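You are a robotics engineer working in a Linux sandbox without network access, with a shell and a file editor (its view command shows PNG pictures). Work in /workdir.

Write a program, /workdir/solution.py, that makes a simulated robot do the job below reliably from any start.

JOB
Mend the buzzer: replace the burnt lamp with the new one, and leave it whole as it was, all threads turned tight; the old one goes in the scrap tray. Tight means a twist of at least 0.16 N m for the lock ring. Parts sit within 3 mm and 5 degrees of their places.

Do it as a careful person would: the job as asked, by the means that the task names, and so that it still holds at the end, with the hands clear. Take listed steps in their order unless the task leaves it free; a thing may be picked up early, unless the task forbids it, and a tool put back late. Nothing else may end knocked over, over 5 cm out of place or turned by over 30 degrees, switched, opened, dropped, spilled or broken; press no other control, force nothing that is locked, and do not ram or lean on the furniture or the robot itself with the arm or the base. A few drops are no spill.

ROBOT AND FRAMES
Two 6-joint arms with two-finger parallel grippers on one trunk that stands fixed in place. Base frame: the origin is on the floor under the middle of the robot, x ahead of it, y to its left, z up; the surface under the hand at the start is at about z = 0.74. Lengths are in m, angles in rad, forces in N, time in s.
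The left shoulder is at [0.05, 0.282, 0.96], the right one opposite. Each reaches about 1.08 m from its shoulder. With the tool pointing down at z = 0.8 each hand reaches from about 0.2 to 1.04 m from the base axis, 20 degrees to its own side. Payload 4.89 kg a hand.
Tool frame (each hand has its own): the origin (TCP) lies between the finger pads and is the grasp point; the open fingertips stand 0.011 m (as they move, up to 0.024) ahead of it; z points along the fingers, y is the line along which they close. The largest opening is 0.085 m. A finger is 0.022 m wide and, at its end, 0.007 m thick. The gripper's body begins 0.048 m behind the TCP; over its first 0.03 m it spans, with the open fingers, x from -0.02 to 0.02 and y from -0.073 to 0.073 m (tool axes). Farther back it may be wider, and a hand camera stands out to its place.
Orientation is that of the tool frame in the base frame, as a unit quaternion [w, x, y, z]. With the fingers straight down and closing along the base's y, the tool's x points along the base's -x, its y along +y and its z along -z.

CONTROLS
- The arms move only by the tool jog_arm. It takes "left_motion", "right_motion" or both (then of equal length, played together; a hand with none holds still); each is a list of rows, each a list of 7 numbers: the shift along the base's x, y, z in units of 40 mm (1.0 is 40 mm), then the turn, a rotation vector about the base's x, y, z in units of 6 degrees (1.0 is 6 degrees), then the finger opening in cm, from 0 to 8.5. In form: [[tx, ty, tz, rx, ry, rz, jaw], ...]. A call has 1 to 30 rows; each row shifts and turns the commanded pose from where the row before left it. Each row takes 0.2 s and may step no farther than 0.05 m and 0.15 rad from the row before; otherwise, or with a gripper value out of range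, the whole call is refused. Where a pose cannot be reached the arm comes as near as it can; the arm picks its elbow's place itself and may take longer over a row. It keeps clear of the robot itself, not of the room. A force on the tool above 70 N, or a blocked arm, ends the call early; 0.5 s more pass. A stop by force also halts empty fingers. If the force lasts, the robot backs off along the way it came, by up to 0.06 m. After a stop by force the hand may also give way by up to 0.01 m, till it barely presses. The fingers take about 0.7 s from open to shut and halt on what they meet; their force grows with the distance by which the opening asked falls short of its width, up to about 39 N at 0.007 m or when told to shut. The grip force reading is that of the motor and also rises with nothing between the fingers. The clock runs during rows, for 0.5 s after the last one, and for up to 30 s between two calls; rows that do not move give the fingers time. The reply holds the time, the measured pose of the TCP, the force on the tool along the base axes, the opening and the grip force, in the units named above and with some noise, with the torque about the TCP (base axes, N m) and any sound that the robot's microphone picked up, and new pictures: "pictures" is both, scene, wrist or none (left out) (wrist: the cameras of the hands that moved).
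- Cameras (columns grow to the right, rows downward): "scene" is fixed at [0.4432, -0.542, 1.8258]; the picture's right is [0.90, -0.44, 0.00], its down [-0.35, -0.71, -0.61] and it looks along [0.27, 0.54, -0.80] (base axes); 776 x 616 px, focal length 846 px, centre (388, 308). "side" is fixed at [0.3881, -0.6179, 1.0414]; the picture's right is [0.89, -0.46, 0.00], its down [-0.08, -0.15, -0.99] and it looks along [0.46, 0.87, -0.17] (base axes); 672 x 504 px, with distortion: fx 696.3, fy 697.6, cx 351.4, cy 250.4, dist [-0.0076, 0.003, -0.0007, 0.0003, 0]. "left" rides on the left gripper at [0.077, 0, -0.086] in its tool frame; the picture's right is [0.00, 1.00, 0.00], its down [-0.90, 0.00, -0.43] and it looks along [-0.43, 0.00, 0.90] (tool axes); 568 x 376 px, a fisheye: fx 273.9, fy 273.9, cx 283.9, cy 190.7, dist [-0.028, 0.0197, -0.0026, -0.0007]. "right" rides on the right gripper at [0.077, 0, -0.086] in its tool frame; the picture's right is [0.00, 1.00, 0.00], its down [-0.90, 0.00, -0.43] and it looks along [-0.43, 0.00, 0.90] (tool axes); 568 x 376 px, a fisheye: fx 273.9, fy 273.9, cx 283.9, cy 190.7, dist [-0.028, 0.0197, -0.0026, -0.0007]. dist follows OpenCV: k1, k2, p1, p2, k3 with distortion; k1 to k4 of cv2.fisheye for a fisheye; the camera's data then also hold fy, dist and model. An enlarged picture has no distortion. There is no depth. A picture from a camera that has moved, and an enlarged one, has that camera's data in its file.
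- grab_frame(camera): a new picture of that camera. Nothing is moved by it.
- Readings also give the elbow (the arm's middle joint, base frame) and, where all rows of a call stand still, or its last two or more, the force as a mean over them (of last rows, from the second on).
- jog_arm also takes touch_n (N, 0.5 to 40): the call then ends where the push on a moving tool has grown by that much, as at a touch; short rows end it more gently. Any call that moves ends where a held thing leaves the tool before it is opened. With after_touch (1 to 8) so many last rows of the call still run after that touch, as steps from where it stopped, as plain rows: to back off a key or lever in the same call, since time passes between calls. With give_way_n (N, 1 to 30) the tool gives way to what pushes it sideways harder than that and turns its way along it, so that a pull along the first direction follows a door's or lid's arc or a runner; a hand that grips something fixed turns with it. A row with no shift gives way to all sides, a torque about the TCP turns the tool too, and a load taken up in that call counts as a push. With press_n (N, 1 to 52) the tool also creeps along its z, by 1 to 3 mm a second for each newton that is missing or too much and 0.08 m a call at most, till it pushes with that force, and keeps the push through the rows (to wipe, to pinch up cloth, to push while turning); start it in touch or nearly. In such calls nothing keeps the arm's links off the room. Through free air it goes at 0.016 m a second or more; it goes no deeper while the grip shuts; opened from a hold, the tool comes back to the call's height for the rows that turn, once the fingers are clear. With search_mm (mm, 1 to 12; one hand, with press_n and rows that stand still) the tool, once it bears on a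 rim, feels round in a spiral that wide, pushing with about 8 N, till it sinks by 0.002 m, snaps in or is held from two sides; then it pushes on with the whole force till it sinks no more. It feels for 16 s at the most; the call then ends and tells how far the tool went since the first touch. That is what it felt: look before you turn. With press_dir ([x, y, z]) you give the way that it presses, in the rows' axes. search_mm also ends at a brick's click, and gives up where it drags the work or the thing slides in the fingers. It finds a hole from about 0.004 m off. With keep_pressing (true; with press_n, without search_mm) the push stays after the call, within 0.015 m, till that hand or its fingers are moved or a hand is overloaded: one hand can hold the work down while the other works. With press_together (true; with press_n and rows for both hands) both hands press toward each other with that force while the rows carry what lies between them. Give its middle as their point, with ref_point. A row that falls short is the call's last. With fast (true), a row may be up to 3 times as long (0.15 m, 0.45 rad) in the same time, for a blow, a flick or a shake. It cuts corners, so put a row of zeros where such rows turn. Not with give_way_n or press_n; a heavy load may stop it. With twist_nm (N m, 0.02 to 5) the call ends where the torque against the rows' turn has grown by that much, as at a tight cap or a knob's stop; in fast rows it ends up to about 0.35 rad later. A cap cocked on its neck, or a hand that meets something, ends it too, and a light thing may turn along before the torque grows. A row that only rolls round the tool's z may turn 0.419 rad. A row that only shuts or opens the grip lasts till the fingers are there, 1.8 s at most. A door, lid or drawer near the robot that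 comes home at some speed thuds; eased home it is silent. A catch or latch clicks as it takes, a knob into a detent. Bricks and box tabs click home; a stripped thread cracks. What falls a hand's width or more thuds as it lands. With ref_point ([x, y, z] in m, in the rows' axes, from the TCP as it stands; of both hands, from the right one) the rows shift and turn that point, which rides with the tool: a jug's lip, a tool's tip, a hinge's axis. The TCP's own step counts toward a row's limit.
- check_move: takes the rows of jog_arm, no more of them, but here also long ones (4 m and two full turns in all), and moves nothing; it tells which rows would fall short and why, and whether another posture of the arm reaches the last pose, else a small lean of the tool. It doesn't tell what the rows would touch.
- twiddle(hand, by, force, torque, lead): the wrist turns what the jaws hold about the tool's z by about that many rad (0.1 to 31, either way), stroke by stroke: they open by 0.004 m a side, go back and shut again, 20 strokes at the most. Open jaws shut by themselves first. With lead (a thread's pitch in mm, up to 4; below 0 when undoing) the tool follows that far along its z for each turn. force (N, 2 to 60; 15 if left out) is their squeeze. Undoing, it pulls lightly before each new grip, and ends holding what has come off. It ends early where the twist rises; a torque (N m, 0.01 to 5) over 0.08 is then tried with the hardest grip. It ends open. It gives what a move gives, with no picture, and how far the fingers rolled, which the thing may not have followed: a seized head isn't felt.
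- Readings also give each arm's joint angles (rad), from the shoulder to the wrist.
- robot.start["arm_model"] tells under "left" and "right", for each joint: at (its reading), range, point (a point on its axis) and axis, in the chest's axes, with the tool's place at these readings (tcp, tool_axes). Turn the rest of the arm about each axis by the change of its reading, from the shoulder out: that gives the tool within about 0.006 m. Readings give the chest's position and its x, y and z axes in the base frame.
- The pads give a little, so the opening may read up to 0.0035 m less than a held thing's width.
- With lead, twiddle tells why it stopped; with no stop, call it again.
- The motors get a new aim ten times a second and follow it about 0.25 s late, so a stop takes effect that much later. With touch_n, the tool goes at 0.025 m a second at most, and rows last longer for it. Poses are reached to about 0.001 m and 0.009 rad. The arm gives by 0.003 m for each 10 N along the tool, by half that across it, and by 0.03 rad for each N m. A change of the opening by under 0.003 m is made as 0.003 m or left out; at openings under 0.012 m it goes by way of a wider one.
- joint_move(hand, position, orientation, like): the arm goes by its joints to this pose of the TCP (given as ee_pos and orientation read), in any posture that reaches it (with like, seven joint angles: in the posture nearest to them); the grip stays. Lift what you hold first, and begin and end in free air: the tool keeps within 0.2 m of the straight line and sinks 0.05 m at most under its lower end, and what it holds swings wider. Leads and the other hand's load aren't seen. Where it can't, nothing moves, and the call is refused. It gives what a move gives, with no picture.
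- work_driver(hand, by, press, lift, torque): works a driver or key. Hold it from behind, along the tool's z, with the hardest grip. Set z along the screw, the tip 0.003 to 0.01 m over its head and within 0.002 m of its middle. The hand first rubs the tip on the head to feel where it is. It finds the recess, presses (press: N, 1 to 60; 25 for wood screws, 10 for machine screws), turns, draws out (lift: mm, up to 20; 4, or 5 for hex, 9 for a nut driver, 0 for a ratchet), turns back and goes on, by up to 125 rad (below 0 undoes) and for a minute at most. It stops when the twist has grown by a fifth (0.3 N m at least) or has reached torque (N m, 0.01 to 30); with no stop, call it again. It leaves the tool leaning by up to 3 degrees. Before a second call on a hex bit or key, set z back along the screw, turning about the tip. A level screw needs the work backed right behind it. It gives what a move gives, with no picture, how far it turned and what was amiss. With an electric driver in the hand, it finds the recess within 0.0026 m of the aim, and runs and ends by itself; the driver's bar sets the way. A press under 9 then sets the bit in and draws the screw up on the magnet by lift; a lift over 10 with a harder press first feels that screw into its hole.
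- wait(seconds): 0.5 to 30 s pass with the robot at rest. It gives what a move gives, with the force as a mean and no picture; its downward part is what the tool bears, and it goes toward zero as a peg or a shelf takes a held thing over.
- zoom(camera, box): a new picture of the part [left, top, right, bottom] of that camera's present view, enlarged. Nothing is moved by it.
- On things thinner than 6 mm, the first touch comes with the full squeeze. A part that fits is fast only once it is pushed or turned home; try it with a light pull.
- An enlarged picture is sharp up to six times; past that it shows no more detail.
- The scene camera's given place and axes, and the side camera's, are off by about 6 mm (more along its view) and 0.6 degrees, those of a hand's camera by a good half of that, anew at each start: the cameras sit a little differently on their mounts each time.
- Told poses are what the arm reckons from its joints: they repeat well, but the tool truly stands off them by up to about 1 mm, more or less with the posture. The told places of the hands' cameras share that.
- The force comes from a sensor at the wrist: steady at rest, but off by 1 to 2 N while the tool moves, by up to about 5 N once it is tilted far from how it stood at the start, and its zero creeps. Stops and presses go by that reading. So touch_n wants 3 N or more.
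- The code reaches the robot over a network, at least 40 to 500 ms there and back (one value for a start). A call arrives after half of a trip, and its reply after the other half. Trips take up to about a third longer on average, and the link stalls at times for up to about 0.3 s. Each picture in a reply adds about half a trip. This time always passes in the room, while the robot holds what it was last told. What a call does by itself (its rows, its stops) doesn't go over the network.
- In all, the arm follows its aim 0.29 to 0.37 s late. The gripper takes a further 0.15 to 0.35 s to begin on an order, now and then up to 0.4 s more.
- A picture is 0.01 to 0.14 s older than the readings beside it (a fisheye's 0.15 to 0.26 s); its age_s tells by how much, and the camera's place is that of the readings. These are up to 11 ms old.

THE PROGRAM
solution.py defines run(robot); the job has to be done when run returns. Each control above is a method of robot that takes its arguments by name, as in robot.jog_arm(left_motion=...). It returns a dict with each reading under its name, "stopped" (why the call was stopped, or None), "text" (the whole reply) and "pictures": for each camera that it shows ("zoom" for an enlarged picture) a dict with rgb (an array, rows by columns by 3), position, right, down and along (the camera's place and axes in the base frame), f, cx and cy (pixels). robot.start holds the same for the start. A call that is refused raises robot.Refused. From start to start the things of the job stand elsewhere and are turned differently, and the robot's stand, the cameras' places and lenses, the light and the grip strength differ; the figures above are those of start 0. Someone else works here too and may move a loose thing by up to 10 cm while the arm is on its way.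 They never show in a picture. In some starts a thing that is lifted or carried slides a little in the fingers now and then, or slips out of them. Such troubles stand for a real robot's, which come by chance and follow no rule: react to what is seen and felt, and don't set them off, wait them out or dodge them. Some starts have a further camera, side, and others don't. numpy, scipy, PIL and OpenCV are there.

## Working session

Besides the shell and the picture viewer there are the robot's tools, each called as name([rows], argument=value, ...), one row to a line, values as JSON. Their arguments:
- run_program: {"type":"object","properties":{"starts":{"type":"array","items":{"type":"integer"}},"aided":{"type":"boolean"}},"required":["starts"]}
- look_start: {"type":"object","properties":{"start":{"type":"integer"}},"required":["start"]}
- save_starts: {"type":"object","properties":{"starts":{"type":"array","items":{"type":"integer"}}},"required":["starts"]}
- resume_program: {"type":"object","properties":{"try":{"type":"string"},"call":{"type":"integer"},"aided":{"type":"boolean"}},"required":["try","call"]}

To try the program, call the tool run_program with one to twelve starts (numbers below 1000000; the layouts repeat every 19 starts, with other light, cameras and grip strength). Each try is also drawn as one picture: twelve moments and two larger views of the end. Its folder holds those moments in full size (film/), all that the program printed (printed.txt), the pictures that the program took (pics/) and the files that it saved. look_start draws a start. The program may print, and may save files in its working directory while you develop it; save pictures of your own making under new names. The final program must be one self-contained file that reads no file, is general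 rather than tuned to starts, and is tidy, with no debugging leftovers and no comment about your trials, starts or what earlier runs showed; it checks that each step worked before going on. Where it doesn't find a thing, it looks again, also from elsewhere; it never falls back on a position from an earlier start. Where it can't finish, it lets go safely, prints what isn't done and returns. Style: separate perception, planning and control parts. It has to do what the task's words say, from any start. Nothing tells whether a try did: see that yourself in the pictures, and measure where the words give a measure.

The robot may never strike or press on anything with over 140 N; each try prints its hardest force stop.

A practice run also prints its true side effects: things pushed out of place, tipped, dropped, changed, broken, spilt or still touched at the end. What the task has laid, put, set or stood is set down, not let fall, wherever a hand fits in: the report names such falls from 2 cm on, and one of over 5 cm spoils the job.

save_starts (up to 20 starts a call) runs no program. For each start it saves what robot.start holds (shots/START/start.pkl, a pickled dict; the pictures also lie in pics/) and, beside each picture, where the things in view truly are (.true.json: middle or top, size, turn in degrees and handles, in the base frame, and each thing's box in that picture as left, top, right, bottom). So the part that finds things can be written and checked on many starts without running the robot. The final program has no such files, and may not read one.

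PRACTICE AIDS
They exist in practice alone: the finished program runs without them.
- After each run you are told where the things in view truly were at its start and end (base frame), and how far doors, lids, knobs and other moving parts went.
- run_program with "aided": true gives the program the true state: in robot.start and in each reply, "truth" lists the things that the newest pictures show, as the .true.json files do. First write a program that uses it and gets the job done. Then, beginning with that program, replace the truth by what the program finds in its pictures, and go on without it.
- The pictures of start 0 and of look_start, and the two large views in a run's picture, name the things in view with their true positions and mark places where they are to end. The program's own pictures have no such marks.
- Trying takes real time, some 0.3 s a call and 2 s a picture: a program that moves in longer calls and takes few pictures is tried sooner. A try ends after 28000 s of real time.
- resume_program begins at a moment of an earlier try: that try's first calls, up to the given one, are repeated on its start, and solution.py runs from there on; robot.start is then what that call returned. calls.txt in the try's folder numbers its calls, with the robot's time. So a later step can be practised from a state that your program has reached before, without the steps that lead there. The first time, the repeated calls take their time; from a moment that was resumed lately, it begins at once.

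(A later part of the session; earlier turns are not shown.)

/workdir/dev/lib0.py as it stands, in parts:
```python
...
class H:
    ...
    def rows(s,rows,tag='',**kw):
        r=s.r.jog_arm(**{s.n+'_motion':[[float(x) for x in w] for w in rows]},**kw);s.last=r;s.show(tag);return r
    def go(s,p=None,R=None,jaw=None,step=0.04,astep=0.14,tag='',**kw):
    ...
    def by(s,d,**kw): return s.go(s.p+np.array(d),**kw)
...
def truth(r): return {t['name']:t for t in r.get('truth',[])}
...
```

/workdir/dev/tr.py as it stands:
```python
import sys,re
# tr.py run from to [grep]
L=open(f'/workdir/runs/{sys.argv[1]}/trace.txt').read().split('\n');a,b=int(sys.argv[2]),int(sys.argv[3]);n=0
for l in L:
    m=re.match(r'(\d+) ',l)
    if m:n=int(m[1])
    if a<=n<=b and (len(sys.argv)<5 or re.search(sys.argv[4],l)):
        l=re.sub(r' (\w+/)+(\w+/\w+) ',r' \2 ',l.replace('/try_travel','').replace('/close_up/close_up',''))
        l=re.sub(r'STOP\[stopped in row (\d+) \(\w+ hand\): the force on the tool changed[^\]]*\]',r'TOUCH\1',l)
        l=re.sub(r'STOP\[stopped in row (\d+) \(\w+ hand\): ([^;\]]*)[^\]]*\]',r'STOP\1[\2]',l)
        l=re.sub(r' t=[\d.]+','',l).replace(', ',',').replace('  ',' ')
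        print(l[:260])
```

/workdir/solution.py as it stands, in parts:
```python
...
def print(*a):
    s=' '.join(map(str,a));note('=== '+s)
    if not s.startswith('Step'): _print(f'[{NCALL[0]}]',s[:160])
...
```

```bash
cd /workdir && cat dev/e12.py dev/e13.py dev/e14.py; ls runs; for r in runs/015* runs/016* runs/019*; do echo == $r; head -c 3500 $r/printed.txt; done
```

```text
def run(robot):
    h=H(robot,'right');L=H(robot,'left')
    def tr(r):
        t=truth(r);print('      ring',t['lock ring']['yaw'],'base',t['buzzer base']['yaw'],t['buzzer base']['centre'])
    h.jaw=0
    for k in range(10):
        r=h.rows([[0,0,0,0,0,-0.25,0]]*30,tag='slow',twist_nm=0.06);tr(r)
        if r['stopped']:break
    print(r['stopped'])
    for tq in (0.1,0.15,0.2,0.25,0.3):
        r=h.rows([[0,0,0,0,0,-0.04,0]]*30,tag=f'tq{tq}',twist_nm=tq);tr(r)
        r=robot.wait(seconds=0.5);print('      rest',r['right_torque'])
    for tq in (0.1,0.15,0.2,0.25,0.3,0.4):
        h.grip(7.0);h.grip(0)
        r=h.rows([[0,0,0,0,0,0.04,0]]*30,tag=f'undo{tq}',twist_nm=tq);tr(r)
        if not r['stopped']:break
    h.grip(8.0)
    h.go([0.785,0,0.9],DOWN)
    h.go([0.6,-0.2,0.85],Rz(np.pi/2)@DOWN,jaw=3.0)
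    L.last=h.last
    L.go([0.6,0.2,0.9],Rz(-np.pi/2)@DOWN)
    L.go([0.6,0.02,0.9],Rx(-np.radians(45))@Rz(-np.pi/2)@DOWN)
    h.last=L.last
    for n,yaw in (('g1',np.pi/2),('g2',0)):
        h.go([0.6,-0.2,0.85],Rz(yaw)@DOWN);robot.wait(seconds=0.5)
        r=zoomat(robot,'left',n,[0.6,-0.2,0.92],85);pickle.dump((h.p,h.R),open(n+'_pose.pkl','wb'))
def run(robot):
    h=H(robot,'right');L=H(robot,'left')
    def tr(r):
        t=truth(r);print('      ring',t['lock ring']['yaw'],t['lock ring']['centre'],'base',t['buzzer base']['yaw'],t['buzzer base']['centre'])
    h.grip(7.4)
    h.go([0.785,0,0.805],Rz(np.radians(135))@DOWN)
    L.last=h.last
    RH=Rx(-np.radians(45))@Rz(-np.pi/2)@DOWN
    p=np.array([0.785,0.064,0.78])-RH@np.array([0.011,0,0.013])
    L.go([0.7,0.3,0.9],Rz(-np.pi/2)@DOWN,jaw=8.0)
    L.go(p+[0,0.06,0.05],RH);L.go(p+[0,0,0.008],RH,step=0.02)
    L.go(p-[0,0,0.008],RH,step=0.002,touch_n=5,tag='touch')
    L.rows([[0]*6+[L.jaw]]*8,tag='press',press_n=20,press_dir=[0,0,-1],keep_pressing=True)
    snap(robot,'side','hold',[280,220,520,420])
    h.last=L.last
    h.grip(5.7);tr(h.last)
    for k in range(4):
        r=h.rows([[0,0,0,0,0,-0.25,h.jaw]]*30,tag='slow',twist_nm=0.08);tr(r)
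        if r['stopped']:break
    for k in range(10):
        r=h.rows([[0,0,0,0,0,-0.05,h.jaw]]*2+[[0]*6+[h.jaw]]*2,tag='step');tr(r)
        if r['right_torque'][2]>0.33:break
    for k in range(3): r=robot.wait(seconds=0.5);print('      rest',r['right_torque'],r['left_force'])
    h.grip(7.0);h.grip(5.7)
    for k in range(14):
        r=h.rows([[0,0,0,0,0,0.05,h.jaw]]*2+[[0]*6+[h.jaw]]*2,tag='undo');tr(r)
def run(robot):
    h=H(robot,'right');L=H(robot,'left');L.jaw=8.0;h.jaw=5.7
    def tr(r):
        t=truth(r);print('      ring',t['lock ring']['yaw'],t['lock ring']['centre'],'base',t['buzzer base']['yaw'],t['buzzer base']['centre'])
    for tq in (0.16,0.22,0.3,0.4):
        h.grip(7.2);h.go([0.785,0,0.805],Rz(np.radians(90))@DOWN)
        r=h.tw(by=0.6,force=25,torque=tq,lead=2);print('      STOP',r['stopped']);tr(r)
    h.grip(7.2);h.go([0.785,0,0.805],Rz(np.radians(90))@DOWN)
    h.grip(0)
    for k in range(22):
        r=h.rows([[0,0,0,0,0,-0.1,h.jaw]]*2+[[0]*6+[h.jaw]]*2,tag='step');tr(r)
002_start0
003_start0
004_start0
005_start0
006_start0
007_start0
008_start0
009_start0
010_start0
011_start0
012_start0
013_start0
014_start0
015_start0
016_start0
017_start101
017_start102
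017_start103
017_start104
017_start105
017_start106
017_start107
017_start108
017_start109
017_start110
017_start111
017_start112
018_start0
019_start0
020_start0
020_start12
020_start4
020_start9
== runs/015_start0
[grip] t=429.6 p=[0.7857, -0.0001, 0.806] rv=[-0.1  0.   0. ] F=[0.0, 0.7, 0.6] T=[-0.11, 0.01, 0.02] w=0.0739 g=0.1 q7=0.363 stop=None []
[] t=433.7 p=[0.7852, 0.0, 0.8042] rv=[  0.   0. 135.] F=[-0.1, 0.2, 0.8] T=[-0.04, 0.0, -0.01] w=0.0739 g=0.1 q7=-1.993 stop=None []
[] t=436.9 p=[0.7, 0.2995, 0.8999] rv=[ -0.1  -0.1 -90.2] F=[0.0, -0.5, 0.1] T=[0.05, 0.01, 0.0] w=0.08 g=0.0 q7=-1.595 stop=None []
[] t=438.8 p=[0.7844, 0.126, 0.8473] rv=[-35.2 -35.  -85. ] F=[0.4, 0.6, 1.0] T=[0.04, 0.07, -0.11] w=0.08 g=0.0 q7=-1.593 stop=None []
[] t=440.4 p=[0.7858, 0.0654, 0.8046] rv=[-35.2 -35.2 -84.9] F=[1.4, 1.1, 1.2] T=[0.01, 0.17, -0.22] w=0.08 g=0.2 q7=-1.477 stop=None []
[touch] t=442.6 p=[0.7852, 0.0654, 0.795] rv=[-35.2 -35.2 -84.9] F=[1.9, 0.9, 2.3] T=[0.08, 0.19, -0.24] w=0.08 g=0.1 q7=-1.475 stop=stopped in row 8 (left hand): the force on the tool changed by as much []
[press] t=445.6 p=[0.786, 0.0662, 0.7952] rv=[-35.2 -35.3 -84.7] F=[-0.5, 1.1, 18.2] T=[0.12, 0.22, -0.22] w=0.0792 g=5.3 q7=-1.473 stop=None []
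[grip] t=447.7 p=[0.7846, 0.0001, 0.8049] rv=[  0.    0.  135.1] F=[-3.3, 2.0, 3.1] T=[-0.18, 0.16, -0.04] w=0.0597 g=18.2 q7=-1.993 stop=None []
      ring -136.0 [0.785, 0.0, 0.79] base -90.0 [0.785, 0.0, 0.768]
[slow] t=457.7 p=[0.7848, 0.0001, 0.8045] rv=[ 0.1 -0.1 90.2] F=[0.4, 0.2, 0.8] T=[-0.08, -0.04, 0.04] w=0.0597 g=18.5 q7=-1.211 stop=None []
      ring 179.0 [0.785, 0.0, 0.79] base -90.0 [0.785, 0.0, 0.768]
[slow] t=464.4 p=[0.7851, 0.0, 0.8046] rv=[-0.1 -0.1 45.2] F=[0.7, 1.2, 0.2] T=[0.02, 0.2, 0.03] w=0.0597 g=18.0 q7=-0.424 stop=None []
      ring 134.0 [0.785, 0.0, 0.79] base -90.0 [0.785, 0.0, 0.768]
[slow] t=470.8 p=[0.785, -0.0001, 0.8049] rv=[-0.2 -0.1 21.9] F=[1.4, 0.0, 0.5] T=[-0.1, -0.06, -0.17] w=0.0597 g=18.6 q7=-0.016 stop=stopped in row 17 (right hand): the torque grew by the amount asked; t []
      ring 111.0 [0.785, 0.0, 0.789] base -90.0 [0.785, 0.0, 0.768]
[step] t=472.3 p=[0.7849, -0.0002, 0.8049] rv=[-0.2 -0.1 21.8] F=[1.9, 1.0, 0.6] T=[0.09, 0.09, 0.13] w=0.0597 g=18.3 q7=-0.014 stop=None []
      ring 111.0 [0.785, 0.0, 0.789] base -90.0 [0.785, 0.0, 0.768]
[step] t=473.9 p=[0.7849, -0.0002, 0.805] rv=[-0.1 -0.2 21.4] F=[1.3, 0.8, 0.7] T=[-0.26, -0.1, 0.18] w=0.0597 g=18.2 q7=-0.009 stop=None []
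      ring 111.0 [0.785, 0.0, 0.789] base -90.0 [0.785, 0.0, 0.768]
[step] t=475.4 p=[0.7848, -0.0002, 0.805] rv=[-0.1 -0.3 21. ] F=[2.5, 0.5, 0.6] T=[-0.02, 0.02, 0.18] w=0.0597 g=18.3 q7=-0.002 stop=None []
      ring 111.0 [0.785, 0.0, 0.789] base -90.0 [0.785, 0.0, 0.768]
[step] t=477.0 p=[0.7847, -0.0002, 0.805] rv=[-0.2 -0.1 20.3] F=[1.0, 0.6, 0.3] T=[-0.09, -0.04, 0.27] w=0.0597 g=17.8 q7=0.012 stop=None []
      ring 110.0 [0.785, 0.0, 0.789] base -90.0 [0.785, 0.0, 0.768]
[step] t=478.6 p=[0.7848, -0.0002, 0.805] rv=[-0.2 -0.1 19.7] F=[-1.8, 2.3, 1.9] T=[-0.08, 0.0, 0.29] w=0.0597 g=18.3 q7=0.021 stop=None []
      ring 110.0 [0.785, 0.0, 0.789] base -90.0 [0.785, 0.0, 0.768]
[step] t=480.1 p=[0.7846, -0.0003, 0.805] rv=[-0.2 -0.1 19. ] F=[0.5, 0.1, 2.5] T=[0.13, 0.09, 0.21] w=0.0597 g=18.9 q7=0.033 stop=None []
      ring 110.0 [0.785, 0.0, 0.789] base -90.0 [0.785, 0.0, 0.768]
[step] t=481.7 p=[0.7849, -0.0002, 0.805] rv=[-0.1  0.  18.3] F=[-1.2, 1.7, 0.3] T=[0.11, 0.14, 0.26] w=0.0597 g=18.4 q7=0.045 stop=None []
      ring 110.0 [0.785, 0.0, 0.789] base -90.0 [0.785, 0.0, 0.768]
[step] t=483.2 p=[0.7848, -0.0003, 0.805] rv=[-0.1 -0.1 17.9] F=[1.3, 0.0, 0.6] T=[-0.17, -0.02, 0.06] w=0.0== runs/016_start0
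[grip] t=465.8 p=[0.7846, -0.0, 0.805] rv=[-0.2 -0.1 45.2] F=[0.5, 0.8, 0.3] T=[-0.13, 0.07, 0.0] w=0.072 g=0.0 q7=-0.424 stop=None []
[] t=467.7 p=[0.7852, -0.0, 0.8046] rv=[ 0.  -0.1 90. ] F=[-0.3, 0.8, 0.8] T=[-0.12, -0.03, 0.0] w=0.072 g=0.1 q7=-1.206 stop=None []
[tw {'by': 0.6, 'force': 25, 'torque': 0.16, 'lead': 2}] t=482.2 p=[0.7846, -0.0002, 0.8059] rv=[ 0.1 -0.2 62.9] F=[0.2, 0.4, 0.4] T=[-0.05, 0.04, -0.02] w=0.072 g=0.1 q7=-0.735 stop=the twist at the wrist rose to the torque asked for ['fingers rolled: 0.262', 'strokes: 2']
      STOP the twist at the wrist rose to the torque asked for
      ring 107.0 [0.785, 0.0, 0.789] base -90.0 [0.785, 0.0, 0.768]
[grip] t=483.4 p=[0.7846, -0.0002, 0.806] rv=[ 0.1 -0.2 62.9] F=[0.2, 0.6, 0.4] T=[-0.08, 0.03, -0.02] w=0.072 g=0.0 q7=-0.735 stop=None []
[] t=484.9 p=[0.7849, -0.0, 0.8044] rv=[-0.1  0.1 90.2] F=[0.1, 0.0, 1.1] T=[0.01, 0.04, 0.01] w=0.072 g=0.0 q7=-1.21 stop=None []
[tw {'by': 0.6, 'force': 25, 'torque': 0.22, 'lead': 2}] t=497.8 p=[0.7846, -0.0002, 0.8054] rv=[-0.1 -0.1 89.4] F=[0.0, 0.7, 0.8] T=[-0.1, 0.01, 0.0] w=0.072 g=0.0 q7=-1.196 stop=the twist at the wrist rose to the torque asked for ['fingers rolled: 0.0', 'strokes: 2']
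      STOP the twist at the wrist rose to the torque asked for
      ring 104.0 [0.785, 0.0, 0.789] base -90.0 [0.785, 0.0, 0.768]
[grip] t=499.0 p=[0.7846, -0.0002, 0.8054] rv=[-0.1 -0.1 89.4] F=[-0.1, 0.8, 0.4] T=[-0.11, 0.0, 0.0] w=0.072 g=0.0 q7=-1.196 stop=None []
[] t=500.0 p=[0.7856, 0.0005, 0.8047] rv=[-0.1 -0.1 89.9] F=[0.2, 0.7, 0.7] T=[-0.1, 0.03, -0.01] w=0.072 g=0.1 q7=-1.204 stop=None []
[tw {'by': 0.6, 'force': 25, 'torque': 0.3, 'lead': 2}] t=513.2 p=[0.7845, 0.0007, 0.8052] rv=[ 0.1 -0.1 88.4] F=[-0.1, -0.2, 0.7] T=[0.02, -0.02, -0.01] w=0.072 g=0.1 q7=-1.178 stop=the twist at the wrist rose to the torque asked for ['fingers rolled: 0.0', 'strokes: 2']
      STOP the twist at the wrist rose to the torque asked for
      ring 102.0 [0.785, 0.0, 0.789] base -90.0 [0.785, 0.0, 0.768]
[grip] t=514.3 p=[0.7845, 0.0007, 0.8053] rv=[ 0.1 -0.1 88.4] F=[-0.3, 0.2, 0.8] T=[-0.03, -0.03, -0.01] w=0.072 g=0.1 q7=-1.178 stop=None []
[] t=515.3 p=[0.7852, 0.0002, 0.8044] rv=[ 0.1 -0.1 90. ] F=[0.4, 0.2, 0.8] T=[-0.05, 0.07, -0.01] w=0.072 g=0.0 q7=-1.208 stop=None []
[tw {'by': 0.6, 'force': 25, 'torque': 0.4, 'lead': 2}] t=528.7 p=[0.7846, -0.0002, 0.8048] rv=[ 0.3 -0.1 84.3] F=[-0.1, 0.5, 0.6] T=[-0.05, -0.01, -0.01] w=0.0728 g=0.1 q7=-1.108 stop=the twist at the wrist rose to the torque asked for ['fingers rolled: 0.0', 'strokes: 2']
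      STOP the twist at the wrist rose to the torque asked for
      ring 97.0 [0.785, 0.0, 0.789] base -90.0 [0.785, 0.0, 0.768]
[grip] t=529.9 p=[0.7846, -0.0002, 0.8048] rv=[ 0.3 -0.1 84.3] F=[-0.3, 0.5, 0.5] T=[-0.05, -0.05, -0.01] w=0.0728 g=0.0 q7=-1.108 stop=None []
[] t=530.8 p=[0.7852, 0.0004, 0.8052] rv=[ 0.1  0.1 90.2] F=[0.1, 0.2, 0.4] T=[-0.05, 0.01, -0.02] w=0.0728 g=0.0 q7=-1.21 stop=None []
[grip] t=533.0 p=[0.7849, 0.0003, 0.8048] rv=[ 0.3  0.1 90. ] F=[-1.9, 1.8, 0.5] T=[-0.08, 0.64, -0.16] w=0.0593 g=38.4 q7=-1.206 stop=None []
[step] t=534.6 p=[0.7849, -0.0002, 0.8048] rv=[ 0.3  0.1 89. ] F=[-2.5, 1.2, 0.9] T=[0.07, -0.45, -0.03] w=0.0587 g=37.8 q7=-1.192 stop=None []
      ring 97.0 [0.785, 0.0, 0.789] base -90.0 [0.785, 0.0, 0.768]
[step] t=536.1 p=[0.7848, 0.0002, 0.8048] rv=[-0.1  0.1 88.1] F=[-1.8, -2.4, 1.1] T=[-0.1, 0.29, 0.09] w=0.0587 g=37.8 q7=-1.171 stop=None []
      ring 97.0 == runs/019_start0
[227] Setback: the new lamp does not go down onto its place
[271] Setback: the new lamp does not go down onto its place
[323] Setback: the new lamp is not on its seat
[388] Setback: the new lamp does not go down onto its place
[437] Setback: there is no place to lay the new lamp
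[525] Setback: the new lamp is not on its seat
[556] Setback: no hand can get at the new lamp
[580] Setback: the fingers missed the new lamp
[605] Setback: no hand can get at the new lamp
[622] Setback: no hand can get at the new lamp
[639] Setback: no hand can get at the new lamp
[656] Setback: no hand can get at the new lamp
[658] Not done: put the new lamp in; press the new lamp home; put the dome on; put the lock ring on; turn the lock ring tight; check the work and clear the hands
calls 658 pics 113 cpu 56 t 1222.0
```

```bash
cd /workdir && grep -A1 '^\[step\]' runs/016_start0/printed.txt | grep -v '^--' | sed -E 's/.*rv=\[ *[^ ]+ +[^ ]+ +([^] ]+) *\].*T=\[[^,]*, [^,]*, ([^]]*)\] w=([0-9.]+).*/yaw \1 Tz \2 w \3/; s/ *ring ([0-9.-]+).*/ring \1/' | paste - - ; grep -E 'rest' runs/015_start0/printed.txt; python3 dev/tr.py 020_start9 0 999 'insert_lamp|set_on_neck|match_held|press_lamp' | cut -c1-240
```

```text
yaw 89. Tz -0.03 w 0.0587	ring 97.0
yaw 88.1 Tz 0.09 w 0.0587	ring 97.0
yaw 86.5 Tz -0.18 w 0.0583	ring 97.0
yaw 85.1 Tz -0.25 w 0.0583	ring 97.0
yaw 84. Tz -0.14 w 0.058	ring 97.0
yaw 83.1 Tz 0.12 w 0.058	ring 97.0
yaw 82.5 Tz 0.38 w 0.0576	ring 97.0
yaw 81.6 Tz 0.63 w 0.0576	ring 97.0
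yaw 80.8 Tz 0.63 w 0.0576	ring 97.0
yaw 79.7 Tz 0.9 w 0.058	ring 97.0
yaw 78.6 Tz 0.96 w 0.0583	ring 97.0
yaw 77.4 Tz 0.88 w 0.0583	ring 97.0
yaw 76.4 Tz 0.91 w 0.0587	ring 96.0
yaw 74.8 Tz 0.83 w 0.0587	ring 96.0
yaw 73.4 Tz 0.79 w 0.0593	ring 96.0
yaw 72.3 Tz 0.64 w 0.0593	ring 96.0
yaw 71. Tz 0.62 w 0.0593	ring 96.0
yaw 69.8 Tz 0.61 w 0.0597	ring 96.0
yaw 68.4 Tz 0.65 w 0.0597	ring 96.0
yaw 66.9 Tz 0.36 w 0.0597	ring 96.0
yaw 65.8 Tz 0.52 w 0.0597	ring 96.0
yaw 64.6 Tz 0.48 w 0.0597	ring 96.0
      rest [0.12, 0.09, 0.16] [0.4, 1.1, 20.0]
      rest [0.09, 0.13, 0.13] [-0.2, 1.5, 20.3]
      rest [-0.14, 0.01, 0.03] [0.3, 0.9, 19.1]
187 travel/move L p=[0.5497,0.3597,1.0192] yaw=0 lean=0 F=[0.6,-0.3,0.0] Tz=-0.03 w=0.0301 g=0.1
188 take/set_jaw R p=[0.5502,-0.3608,1.0207] yaw=0 lean=0 F=[0.2,0.1,0.3] Tz=-0.01 w=0.0217 g=0.0
190 take/move R p=[0.6083,-0.1359,0.8159] yaw=-36 lean=0 F=[-0.6,-0.5,0.7] Tz=0.01 w=0.0217 g=0.2 >> new lamp[0.576,-0.106,0.748]y-126.0t90
191 take/check_loose pic#31
218 take/set_jaw R p=[0.5771,-0.1161,0.8744] yaw=-90 lean=0 F=[0.5,0.3,0.2] Tz=0.0 w=0.0301 g=0.1
220 take/move R p=[0.5895,-0.118,0.8154] yaw=-36 lean=45 F=[-0.1,2.9,-0.6] Tz=0.22 w=0.0301 g=0.1
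221 take/check_loose pic#39
222 take/move R p=[0.5902,-0.1169,0.8165] yaw=-36 lean=45 F=[0.4,2.9,-1.0] Tz=0.24 w=0.0304 g=0.1
223 take/feel R p=[0.5907,-0.1181,0.7638] yaw=-37 lean=45 F=[0.0,2.8,-0.4] Tz=0.22 w=0.0304 g=0.5 TOUCH16
224 take/withdraw R p=[0.5905,-0.1181,0.7649] yaw=-36 lean=45 F=[-0.1,2.6,-0.8] Tz=0.18 w=0.0304 g=0.1
225 grip/set_jaw R p=[0.5906,-0.1182,0.7649] yaw=-36 lean=45 F=[0.0,2.5,-1.1] Tz=0.18 w=0.0149 g=27.3 >> new lamp[0.576,-0.106,0.747]y-126.0t90
226 pick_up/withdraw R p=[0.5907,-0.1181,0.7796] yaw=-36 lean=45 F=[0.2,3.0,-2.0] Tz=0.23 w=0.0149 g=26.7 >> new lamp[0.576,-0.106,0.762]y-126.0t90
228 travel/move R p=[0.7843,-0.0675,0.8496] yaw=90 lean=45 F=[1.9,2.5,0.5] Tz=0.21 w=0.0149 g=27.0 >> new lamp[0.785,-0.05,0.831]y-83.0t0
229 set_on_neck/check_held pic#40
  match_held new lamp pics[40] q=0.76 at [ 0.7846 -0.0514 0.8304] tilt=3 head=81 vs believed [ 0.4 -1.5 -0.2] 2.5deg err=[-0.4 -1.4 -0.6] truetilt=0 (0.5s)
230 set_on_neck/move R p=[0.7841,-0.0677,0.8476] yaw=90 lean=47 F=[2.4,2.8,0.6] Tz=0.27 w=0.0149 g=27.2 >> new lamp[0.785,-0.049,0.83]y-83.0t3
231 set_on_neck/feel R p=[0.7842,-0.0678,0.8299] yaw=90 lean=47 F=[2.3,2.5,0.3] Tz=0.26 w=0.0149 g=26.8 TOUCH6 >> new lamp[0.785,-0.049,0.812]y-82.0t1
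232 set_on_neck/feel R p=[0.7843,-0.0679,0.8302] yaw=90 lean=47 F=[2.1,2.3,0.6] Tz=0.24 w=0.0149 g=26.7 >> new lamp[0.785,-0.049,0.813]y-83.0t1
259 take/set_jaw R p=[0.7921,-0.0492,0.902] yaw=0 lean=0 F=[0.1,-0.3,0.5] Tz=0.01 w=0.0304 g=0.0
261 take/move R p=[0.5684,-0.2004,0.816] yaw=-0 lean=45 F=[-0.8,1.8,-0.9] Tz=0.15 w=0.0304 g=0.2
262 take/check_loose pic#47
263 take/move R p=[0.5675,-0.1998,0.8158] yaw=0 lean=45 F=[-1.3,1.6,-1.6] Tz=0.12 w=0.0304 g=0.0
264 take/feel R p=[0.5679,-0.2009,0.7642] yaw=-0 lean=45 F=[-1.1,1.6,-0.8] Tz=0.12 w=0.0304 g=0.0 TOUCH17
265 take/withdraw R p=[0.568,-0.2009,0.7651] yaw=-0 lean=45 F=[-1.2,1.9,-1.2] Tz=0.15 w=0.0304 g=0.0
266 grip/set_jaw R p=[0.568,-0.2009,0.7651] yaw=-0 lean=45 F=[-0.9,1.9,-1.2] Tz=0.15 w=0.0149 g=26.5 >> new lamp[0.55,-0.201,0.747]y-90.0t90
267 pick_up/withdraw R p=[0.568,-0.201,0.7801] yaw=-0 lean=45 F=[-0.7,1.7,-2.1] Tz=0.12 w=0.0149 g=26.5 >> new lamp[0.55,-0.201,0.762]y-90.0t90
269 travel/move R p=[0.7843,-0.0689,0.8482] yaw=90 lean=47 F=[1.7,2.3,0.1] Tz=0.2 w=0.0149 g=27.0 >> new lamp[0.785,-0.05,0.831]y-80.0t2
270 set_on_neck/check_held pic#48
  match_held new lamp pics[48] q=0.77 at [ 0.7851 -0.0521 0.8299] tilt=1 head=73 vs believed [ 0.7 -0.6 -0.3] 0.6deg err=[ 0.1 -2.1 -1.1] truetilt=2 (0.5s)
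271 set_on_neck/move R p=[0.7852,-0.0679,0.847] yaw=90 lean=47 F=[2.1,1.8,0.6] Tz=0.25 w=0.0149 g=26.6 >> new lamp[0.785,-0.049,0.83]y-79.0t2
272 set_on_neck/feel R p=[0.7841,-0.0683,0.8229] yaw=90 lean=47 F=[2.1,2.5,2.4] Tz=0.26 w=0.0149 g=26.8 TOUCH11 >> new lamp[0.785,-0.05,0.806]y-80.0t1
273 set_on_neck/feel R p=[0.7841,-0.0682,0.8229] yaw=90 lean=47 F=[1.9,2.5,1.9] Tz=0.23 w=0.0149 g=26.3
274 release/set_jaw R p=[0.7841,-0.0682,0.8229] yaw=90 lean=47 F=[2.0,2.5,1.3] Tz=0.25 w=0.0301 g=0.0
275 back_out/withdraw R p=[0.7839,-0.112,0.8787] yaw=90 lean=47 F=[2.0,2.6,-0.4] Tz=0.23 w=0.0301 g=0.0
277 travel/move R p=[0.7838,-0.0509,0.8771] yaw=-0 lean=0 F=[-0.3,-0.2,0.3] Tz=0.0 w=0.0301 g=0.2
278 stand_over_neck/check_base pic#49
279 stand_over_neck/move R p=[0.7851,-0.0505,0.8768] yaw=-0 lean=0 F=[-0.3,-0.9,0.3] Tz=0.0 w=0.0301 g=0.0
280 press_lamp_home/check_fitted pic#50
281 press_lamp_home/set_jaw R p=[0.7851,-0.0505,0.8768] yaw=-0 lean=0 F=[-0.3,-0.6,0.3] Tz=0.0 w=0.0 g=21.6
282 press_lamp_home/feel R p=[0.7849,-0.0508,0.847] yaw=0 lean=0 F=[-0.2,-0.4,1.9] Tz=0.03 w=0.0 g=16.6 TOUCH12
283 press_lamp_home/press_down R p=[0.7853,-0.0503,0.8455] yaw=0 lean=0 F=[-7.4,-3.4,28.4] Tz=0.04 w=0.0 g=16.9 ['heard: snap'] >> new lamp[0.785,-0.05,0.804]y-80.0t1
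284 press_lamp_home/withdraw R p=[0.7851,-0.0507,0.8709] yaw=0 lean=0 F=[0.0,-0.5,-0.2] Tz=0.0 w=0.0 g=21.9
294 travel/move R p=[0.7841,-0.0506,0.871] yaw=0 lean=1 F=[-0.1,0.2,-0.3] Tz=0.0 w=0.0431 g=27.2 >> red dome[0.785,-0.051,0.859]y-90.0t1
295 set_on_neck/check_base pic#52
296 set_on_neck/check_held pic#53
  match_held red dome pics[53] q=0.66 at [ 0.7847 -0.051  0.8585] tilt=1 head=55 vs believed [ 0.2 -0.3 -0.2] 0.7deg err=[-0.3 0. -0.5] truetilt=1 (0.4s)
297 set_on_neck/move R p=[0.7842,-0.0506,0.8709] yaw=0 lean=1 F=[-0.1,-0.6,0.0] Tz=0.0 w=0.0431 g=27.5
298 set_on_neck/feel R p=[0.7843,-0.0505,0.823] yaw=0 lean=1 F=[-0.4,-0.5,1.9] Tz=0.01 w=0.0431 g=26.5 TOUCH15 >> red dome[0.785,-0.05,0.811]y-90.0t1
299 set_on_neck/feel R p=[0.7843,-0.0505,0.823] yaw=0 lean=1 F=[-0.1,-0.4,1.0] Tz=0.01 w=0.0431 g=26.7
300 release/set_jaw R p=[0.7843,-0.0505,0.823] yaw=0 lean=1 F=[-0.2,-0.7,0.9] Tz=0.0 w=0.0651 g=0.0
301 back_out/withdraw R p=[0.7846,-0.0503,0.8983] yaw=0 lean=1 F=[0.2,-0.3,0.4] Tz=0.01 w=0.0651 g=0.1
302 set_on_neck/check_fitted pic#54
312 travel/move R p=[0.7841,-0.0503,0.8699] yaw=0 lean=0 F=[-0.3,-0.1,0.1] Tz=0.01 w=0.0577 g=26.6 >> lock ring[0.784,-0.05,0.857]y135.0t1
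313 set_on_neck/check_base pic#56
314 set_on_neck/check_held pic#57
  match_held lock ring pics[57] q=0.72 at [ 0.784 -0.0505 0.8558] tilt=0 head=-122 vs believed [-0.2 -0.2 0.2] 0.1deg err=[-0. -0.5 -1.2] truetilt=1 (0.4s)
315 set_on_neck/move R p=[0.784,-0.0503,0.8698] yaw=-0 lean=0 F=[-0.3,-0.1,0.1] Tz=0.01 w=0.0577 g=27.2 >> lock ring[0.784,-0.05,0.856]y135.0t1
316 set_on_neck/feel R p=[0.7841,-0.0505,0.8087] yaw=0 lean=0 F=[-0.3,-0.3,1.1] Tz=0.02 w=0.0577 g=26.9 TOUCH17 >> red dome[0.785,-0.051,0.811]y-91.0t0 lock ring[0.785,-0.05,0.796]y135.0t0
317 set_on_neck/feel R p=[0.7841,-0.0505,0.8087] yaw=0 lean=0 F=[0.0,-0.2,0.7] Tz=0.01 w=0.0577 g=27.3
318 release/set_jaw R p=[0.7841,-0.0505,0.8087] yaw=0 lean=0 F=[-0.4,-0.1,0.4] Tz=0.01 w=0.08 g=0.1
319 back_out/withdraw R p=[0.7841,-0.0504,0.8848] yaw=0 lean=0 F=[-0.1,-0.1,-0.1] Tz=-0.01 w=0.08 g=0.1
```

```bash
cd /workdir && cat dev/lib0.py; sed -n '225,234p' runs/020_start9/calls.txt | cut -c1-200
```

```text
import numpy as np, pickle
from PIL import Image
from scipy.spatial.transform import Rotation as Rot
np.set_printoptions(precision=4,suppress=True,linewidth=160)
DOWN=np.diag([-1.,1.,-1.])
def Rz(a): return Rot.from_rotvec([0,0,a]).as_matrix()
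def Ry(a): return Rot.from_rotvec([0,a,0]).as_matrix()
def Rx(a): return Rot.from_rotvec([a,0,0]).as_matrix()
def q2R(q): return Rot.from_quat([q[1],q[2],q[3],q[0]]).as_matrix()
class H:
    def __init__(s,robot,name):
        s.r=robot;s.n=name;s.last=robot.start if name+'_ee_pos' in robot.start else robot.wait(seconds=0.5);s.jaw=8.5 if s.last[name+'_grasp_force']<5 and s.last[name+'_gripper_width']>0.083 else (0 if s.last[name+'_grasp_force']>5 else s.last[name+'_gripper_width']*100)
    @property
    def p(s): return np.array(s.last[s.n+'_ee_pos'])
    @property
    def R(s): return q2R(s.last[s.n+'_orientation'])
    def show(s,tag,r=None):
        r=r or s.last;n=s.n
        rv=Rot.from_matrix(q2R(r[n+'_orientation'])@DOWN.T).as_rotvec()
        extra=[l for l in r['text'].split('\n') if not l.startswith(('left_','right_','chest','time','truth','stopped','left j','right j'))]
        print(f"[{tag}] t={r['time']} p={r[n+'_ee_pos']} rv={np.degrees(rv).round(1)} F={r[n+'_force']} T={r[n+'_torque']} w={r[n+'_gripper_width']} g={r[n+'_grasp_force']} q7={r[n+'_joint angles'][-1]} stop={str(r['stopped'])[:70]} {extra}")
    def rows(s,rows,tag='',**kw):
        r=s.r.jog_arm(**{s.n+'_motion':[[float(x) for x in w] for w in rows]},**kw);s.last=r;s.show(tag);return r
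    def go(s,p=None,R=None,jaw=None,step=0.04,astep=0.14,tag='',**kw):
        if jaw is not None: s.jaw=jaw
        d=np.zeros(3) if p is None else np.array(p)-s.p
        rv=np.zeros(3) if R is None else Rot.from_matrix(R@s.R.T).as_rotvec()
        n=int(max(1,np.ceil(np.linalg.norm(d)/step),np.ceil(np.linalg.norm(rv)/astep)))
        row=list(d/n/0.04)+list(np.degrees(rv)/n/6)+[s.jaw]
        while n>0:
            r=s.rows([row]*min(n,30),tag,**kw);n-=30
            if r['stopped']:break
        return r
    def by(s,d,**kw): return s.go(s.p+np.array(d),**kw)
    def grip(s,jaw,tag='grip',**kw):
        s.jaw=jaw;return s.rows([[0]*6+[jaw]]*2,tag,**kw)
    def tw(s,**kw):
        r=s.r.twiddle(hand=s.n,**kw);s.last=r;s.show('tw '+str(kw));return r
def snap(robot,cam,name,box=None):
    if box is None:
        r=robot.grab_frame(camera=cam);p=r['pictures'][cam]
    else:
        r=robot.zoom(camera=cam,box=[float(b) for b in box]);p=r['pictures']['zoom']
    Image.fromarray(p['rgb']).save(name+'.png');pickle.dump(p,open(name+'.pkl','wb'))
    return r
def truth(r): return {t['name']:t for t in r.get('truth',[])}
def ptruth(r,names=None):
    for n,t in truth(r).items():
        if names is None or n in names: print('   ',n,t.get('centre'),t.get('size'),t.get('yaw'),t.get('tilt'),t.get('foot_top_z'))
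def proj(p,X):
    d=np.array(X,float)-p['position'];v=np.array([d@p['right'],d@p['down'],d@p['along']])
    if p.get('model')=='fisheye':
        r=np.hypot(v[0],v[1]);t=np.arctan2(r,v[2]);k=p['dist'];td=t*(1+k[0]*t**2+k[1]*t**4+k[2]*t**6+k[3]*t**8)
        return np.array([p['cx']+p['f']*td*v[0]/r,p['cy']+p['fy']*td*v[1]/r])
    return np.array([p['cx']+p['f']*v[0]/v[2],p['cy']+p['f']*v[1]/v[2]])
def zoomat(robot,cam,name,X,half=50):
    p=robot.grab_frame(camera=cam)['pictures'][cam];u,v=proj(p,X)
    H_,W_=p["rgb"].shape[:2];u=np.clip(u,half,W_-half);v=np.clip(v,half,H_-half)
    return snap(robot,cam,name,[u-half,v-half,u+half,v+half])
225 453.7 s jog_arm
226 455.2 s jog_arm
227 455.5 s check_move
228 461.9 s jog_arm
229 462.0 s zoom
230 463.9 s jog_arm
231 465.8 s jog_arm
232 467.4 s wait
233 468.8 s jog_arm
234 469.0 s check_move
```

```bash
cd /workdir && cat > dev/e15.py <<'EOF'
def run(robot):
    h=H(robot,'right');h.jaw=0
    h.show=lambda *a,**k:None
    def tr(tag,r):
        t=truth(r).get('new lamp',{});ex=[l for l in r['text'].split('\n') if not l.startswith(('left_','right_','chest','time','truth','left j','right j'))]
        print(tag,'p',r['right_ee_pos'],'F',r['right_force'],'lamp',t.get('centre'),t.get('tilt'),'base',truth(r).get('buzzer base',{}).get('centre'),str(ex)[:230])
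    R=h.R
    for off in ((0,0.0),(0,0.002),(0.003,0),(-0.003,-0.003),(0,0.005)):
        h.go([0.7848,-0.0690,0.838],R,step=0.01);h.rows([[0]*7]*2)
        h.go([0.7848+off[0],-0.0690+off[1],0.838],R,step=0.01);r=h.rows([[0]*7]*2);tr(f'--- {off}',r)
        r=h.go([0.7848+off[0],-0.0690+off[1],0.818],R,step=0.002,touch_n=4);tr('touch',r)
        if r['right_ee_pos'][2]>0.826:
            r=h.rows([[0]*7]*5,press_n=9,press_dir=[0,0,-1],search_mm=5);tr('search',r)
        h.by([0,0,0.012],step=0.003)
EOF
cat dev/lib0.py dev/e15.py > solution.py
```

```text
(no output)
```

resume_program(try="runs/020_start9", call=232, aided=true)

```text
start 9: the program ran to its end; ended at 551 s after 33 calls; force stops 0; side effects: buzz lamp is still touched; picture: runs/021_start9/film.png
truly, at the start (base frame, m): red dome middle [0.785, -0.05, 0.811], turned -90.0 degrees; new lamp middle [0.617, -0.141, 0.747], turned -126.0 degrees; lock ring middle [0.785, -0.05, 0.79], turned -90.0 degrees; buzz scrap top [0.707, 0.191, 0.744], turned -60.0 degrees; scrap tray middle [0.707, 0.191, 0.754], turned -60.0 degrees; lamp holder middle [0.664, -0.161, 0.748], turned -87.0 degrees; buzzer base middle [0.785, -0.05, 0.768], turned -90.0 degrees
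truly, at the end (base frame, m): red dome middle [0.591, 0.1, 0.761], turned -90.0 degrees; new lamp middle [0.785, -0.048, 0.825], turned -76.0 degrees; lock ring middle [0.63, -0.01, 0.748], turned 135.0 degrees; buzz scrap top [0.707, 0.191, 0.744], turned -60.0 degrees; buzzer base middle [0.782, -0.051, 0.768], turned -90.0 degrees; lamp holder middle [0.664, -0.161, 0.748], turned -87.0 degrees; leaflet middle [1.006, -0.096, 0.873], turned -100.0 degrees; scrap tray middle [0.707, 0.191, 0.754], turned -60.0 degrees
amp [0.785, -0.05, 0.806] 2 base [0.785, -0.05, 0.768] ["stopped in row 10 (right hand): the force on the tool changed by as much as was asked; the commanded pose now lies on the row's line, as far along as the tool got"]
--- (0, 0.002) p [0.7852, -0.0673, 0.8382] F [2.0, 2.4, 0.5] lamp [0.786, -0.049, 0.82] 2 base [0.785, -0.05, 0.768] []
touch p [0.7852, -0.0678, 0.8295] F [2.5, 2.6, 0.8] lamp [0.785, -0.049, 0.812] 1 base [0.785, -0.05, 0.768] ["stopped in row 8 (right hand): the force on the tool changed by as much as was asked; the commanded pose now lies on the row's line, as far along as the tool got"]
search p [0.781, -0.0707, 0.8212] F [-2.4, 0.9, 11.5] lamp [0.783, -0.051, 0.805] 3 base [0.782, -0.051, 0.768] ['the right tool went since the first touch: [-0.0039, -0.0031, -0.0016]']
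--- (0.003, 0) p [0.7876, -0.0695, 0.8385] F [1.8, 2.2, 0.3] lamp [0.788, -0.05, 0.822] 1 base [0.782, -0.051, 0.768] []
touch p [0.7877, -0.0693, 0.8308] F [2.4, 3.0, 1.6] lamp [0.788, -0.051, 0.814] 0 base [0.782, -0.051, 0.768] ["stopped in row 6 (right hand): the force on the tool changed by as much as was asked; the commanded pose now lies on the row's line, as far along as the tool got"]
search p [0.7824, -0.0689, 0.821] F [0.9, 2.3, 3.0] lamp [0.783, -0.05, 0.806] 4 base [0.782, -0.051, 0.768] ['the right tool went since the first touch: [-0.0052, 0.0006, -0.0095]', 'stopped in row 5 (right hand): it sank and bears again, or is held from two sides; the commanded pose is now the measured one']
--- (-0.003, -0.003) p [0.7821, -0.0715, 0.8377] F [2.3, 2.6, 0.4] lamp [0.783, -0.053, 0.822] 5 base [0.782, -0.051, 0.768] []
touch p [0.7819, -0.072, 0.8297] F [1.8, 2.5, 1.6] lamp [0.783, -0.054, 0.814] 6 base [0.782, -0.051, 0.768] ["stopped in row 7 (right hand): the force on the tool changed by as much as was asked; the commanded pose now lies on the row's line, as far along as the tool got"]
search p [0.7857, -0.0709, 0.825] F [-1.9, 5.0, 7.8] lamp [0.786, -0.054, 0.813] 33 base [0.782, -0.051, 0.768] ['the right tool went since the first touch: [0.0038, 0.0015, -0.0046]']
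--- (0, 0.005) p [0.7845, -0.0633, 0.8386] F [2.2, 2.3, 0.6] lamp [0.785, -0.047, 0.826] 33 base [0.782, -0.051, 0.768] []
touch p [0.7848, -0.064, 0.825] F [1.8, 2.1, 1.8] lamp [0.785, -0.048, 0.813] 34 base [0.782, -0.051, 0.768] ["stopped in row 10 (right hand): the force on the tool changed by as much as was asked; the commanded pose now lies on the row's line, as far along as the tool got"]
```

```bash
cd /workdir && cat > dev/e15.py <<'EOF'
def run(robot):
    h=H(robot,'right');h.jaw=0
    h.show=lambda *a,**k:None
    def tr(tag,r):
        t=truth(r).get('new lamp',{})
        print(tag,'p',r['right_ee_pos'],'F',r['right_force'],'lamp',t.get('centre'),t.get('tilt'),'base',truth(r).get('buzzer base',{}).get('centre')[:2],str(r['stopped'])[11:18],'SNAP'*('snap' in r['text']))
    R=h.R;c=np.array([0.7848,-0.0690])
    for off in ((0,0.0015),(0.002,0),(0,-0.002),(-0.0025,0),(0,0.003)):
        xy=c+off
        h.go([*xy,0.838],R,step=0.01);h.rows([[0]*7]*2)
        h.go([*xy,0.838],R,step=0.01);r=h.rows([[0]*7]*2);tr(f'--- {off}',r)
        r=h.go([*xy,0.818],R,step=0.002,touch_n=4);tr('touch',r)
        for k in range(2):
            if r['right_ee_pos'][2]>0.8245:
                r=h.go([*xy,0.818],R,step=0.001,touch_n=10);tr('push',r)
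        if r['right_ee_pos'][2]<0.8245:c=np.array(r['right_ee_pos'][:2])
        h.by([0,0,0.012],step=0.003)
EOF
cat dev/lib0.py dev/e15.py > solution.py
```

```text
(no output)
```

resume_program(try="runs/020_start9", call=232, aided=true)

```text
start 9: the program ran to its end; ended at 525 s after 37 calls; force stops 0; side effects: buzz lamp is still touched; picture: runs/022_start9/film.png
truly, at the start (base frame, m): red dome middle [0.785, -0.05, 0.811], turned -90.0 degrees; new lamp middle [0.617, -0.141, 0.747], turned -126.0 degrees; lock ring middle [0.785, -0.05, 0.79], turned -90.0 degrees; buzz scrap top [0.707, 0.191, 0.744], turned -60.0 degrees; scrap tray middle [0.707, 0.191, 0.754], turned -60.0 degrees; lamp holder middle [0.664, -0.161, 0.748], turned -87.0 degrees; buzzer base middle [0.785, -0.05, 0.768], turned -90.0 degrees
truly, at the end (base frame, m): red dome middle [0.591, 0.1, 0.761], turned -90.0 degrees; new lamp middle [0.784, -0.047, 0.826], turned -82.0 degrees; lock ring middle [0.63, -0.01, 0.748], turned 135.0 degrees; burnt lamp middle [0.695, 0.173, 0.751], turned 120.0 degrees; buzz scrap top [0.707, 0.191, 0.744], turned -60.0 degrees; buzzer base middle [0.785, -0.05, 0.768], turned -90.0 degrees; lamp holder middle [0.664, -0.161, 0.748], turned -87.0 degrees; leaflet middle [1.006, -0.096, 0.873], turned -100.0 degrees; scrap tray middle [0.707, 0.191, 0.754], turned -60.0 degrees
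--- (0, 0.0015) p [0.7856, -0.0674, 0.8376] F [1.9, 2.4, 0.5] lamp [0.786, -0.049, 0.82] 1 base [0.785, -0.05]  
touch p [0.7851, -0.0684, 0.8289] F [2.3, 2.7, 0.4] lamp [0.786, -0.05, 0.811] 1 base [0.785, -0.05] row 7 ( 
push p [0.7849, -0.0679, 0.823] F [1.7, 1.8, 2.1] lamp [0.785, -0.05, 0.806] 1 base [0.785, -0.05] row 11  
--- (0.002, 0) p [0.7872, -0.0676, 0.8387] F [1.9, 2.3, 0.2] lamp [0.788, -0.049, 0.821] 1 base [0.785, -0.05]  
touch p [0.7869, -0.068, 0.8306] F [1.6, 2.1, 1.5] lamp [0.787, -0.05, 0.813] 1 base [0.785, -0.05] row 6 ( 
push p [0.7855, -0.0682, 0.8284] F [-0.4, 3.3, 1.0] lamp [0.786, -0.05, 0.811] 1 base [0.785, -0.05] row 7 ( 
push p [0.7857, -0.068, 0.8235] F [-2.2, 3.1, 1.4] lamp [0.786, -0.05, 0.806] 2 base [0.785, -0.05] row 11  
--- (0, -0.002) p [0.7853, -0.0696, 0.8386] F [2.3, 2.3, 0.3] lamp [0.785, -0.051, 0.821] 2 base [0.786, -0.05]  
touch p [0.7852, -0.069, 0.8292] F [2.6, 2.5, 0.8] lamp [0.785, -0.051, 0.812] 1 base [0.786, -0.05] row 7 ( 
push p [0.7853, -0.07, 0.8228] F [0.7, 6.3, 9.5] lamp [0.786, -0.051, 0.805] 3 base [0.786, -0.05]  
--- (-0.0025, 0) p [0.7829, -0.0701, 0.8379] F [2.0, 2.3, 0.5] lamp [0.783, -0.051, 0.82] 4 base [0.786, -0.05]  
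touch p [0.7835, -0.0702, 0.8299] F [2.8, 2.2, 0.9] lamp [0.784, -0.051, 0.812] 5 base [0.786, -0.05] row 6 ( 
push p [0.7839, -0.0698, 0.8236] F [6.1, 2.8, 2.2] lamp [0.785, -0.051, 0.806] 4 base [0.786, -0.05] row 12  
--- (0, 0.003) p [0.7843, -0.0664, 0.8381] F [1.7, 2.3, 0.5] lamp [0.785, -0.047, 0.82] 5 base [0.785, -0.05]  
touch p [0.7843, -0.0667, 0.8317] F [2.2, 2.8, 1.7] lamp [0.785, -0.048, 0.814] 5 base [0.785, -0.05] row 6 ( 
push p [0.7844, -0.0669, 0.8318] F [2.3, 2.4, 1.7] lamp [0.785, -0.048, 0.814] 4 base [0.785, -0.05] row 7 ( 
push p [0.7841, -0.0672, 0.8317] F [1.9, 2.0, 1.7] lamp [0.785, -0.048, 0.814] 4 base [0.785, -0.05] row 6 (
```

```bash
cd /workdir && cat runs/022*/printed.txt
```

```text
--- (0, 0.0015) p [0.7856, -0.0674, 0.8376] F [1.9, 2.4, 0.5] lamp [0.786, -0.049, 0.82] 1 base [0.785, -0.05]  
touch p [0.7851, -0.0684, 0.8289] F [2.3, 2.7, 0.4] lamp [0.786, -0.05, 0.811] 1 base [0.785, -0.05] row 7 ( 
push p [0.7849, -0.0679, 0.823] F [1.7, 1.8, 2.1] lamp [0.785, -0.05, 0.806] 1 base [0.785, -0.05] row 11  
--- (0.002, 0) p [0.7872, -0.0676, 0.8387] F [1.9, 2.3, 0.2] lamp [0.788, -0.049, 0.821] 1 base [0.785, -0.05]  
touch p [0.7869, -0.068, 0.8306] F [1.6, 2.1, 1.5] lamp [0.787, -0.05, 0.813] 1 base [0.785, -0.05] row 6 ( 
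push p [0.7855, -0.0682, 0.8284] F [-0.4, 3.3, 1.0] lamp [0.786, -0.05, 0.811] 1 base [0.785, -0.05] row 7 ( 
push p [0.7857, -0.068, 0.8235] F [-2.2, 3.1, 1.4] lamp [0.786, -0.05, 0.806] 2 base [0.785, -0.05] row 11  
--- (0, -0.002) p [0.7853, -0.0696, 0.8386] F [2.3, 2.3, 0.3] lamp [0.785, -0.051, 0.821] 2 base [0.786, -0.05]  
touch p [0.7852, -0.069, 0.8292] F [2.6, 2.5, 0.8] lamp [0.785, -0.051, 0.812] 1 base [0.786, -0.05] row 7 ( 
push p [0.7853, -0.07, 0.8228] F [0.7, 6.3, 9.5] lamp [0.786, -0.051, 0.805] 3 base [0.786, -0.05]  
--- (-0.0025, 0) p [0.7829, -0.0701, 0.8379] F [2.0, 2.3, 0.5] lamp [0.783, -0.051, 0.82] 4 base [0.786, -0.05]  
touch p [0.7835, -0.0702, 0.8299] F [2.8, 2.2, 0.9] lamp [0.784, -0.051, 0.812] 5 base [0.786, -0.05] row 6 ( 
push p [0.7839, -0.0698, 0.8236] F [6.1, 2.8, 2.2] lamp [0.785, -0.051, 0.806] 4 base [0.786, -0.05] row 12  
--- (0, 0.003) p [0.7843, -0.0664, 0.8381] F [1.7, 2.3, 0.5] lamp [0.785, -0.047, 0.82] 5 base [0.785, -0.05]  
touch p [0.7843, -0.0667, 0.8317] F [2.2, 2.8, 1.7] lamp [0.785, -0.048, 0.814] 5 base [0.785, -0.05] row 6 ( 
push p [0.7844, -0.0669, 0.8318] F [2.3, 2.4, 1.7] lamp [0.785, -0.048, 0.814] 4 base [0.785, -0.05] row 7 ( 
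push p [0.7841, -0.0672, 0.8317] F [1.9, 2.0, 1.7] lamp [0.785, -0.048, 0.814] 4 base [0.785, -0.05] row 6 ( 
```

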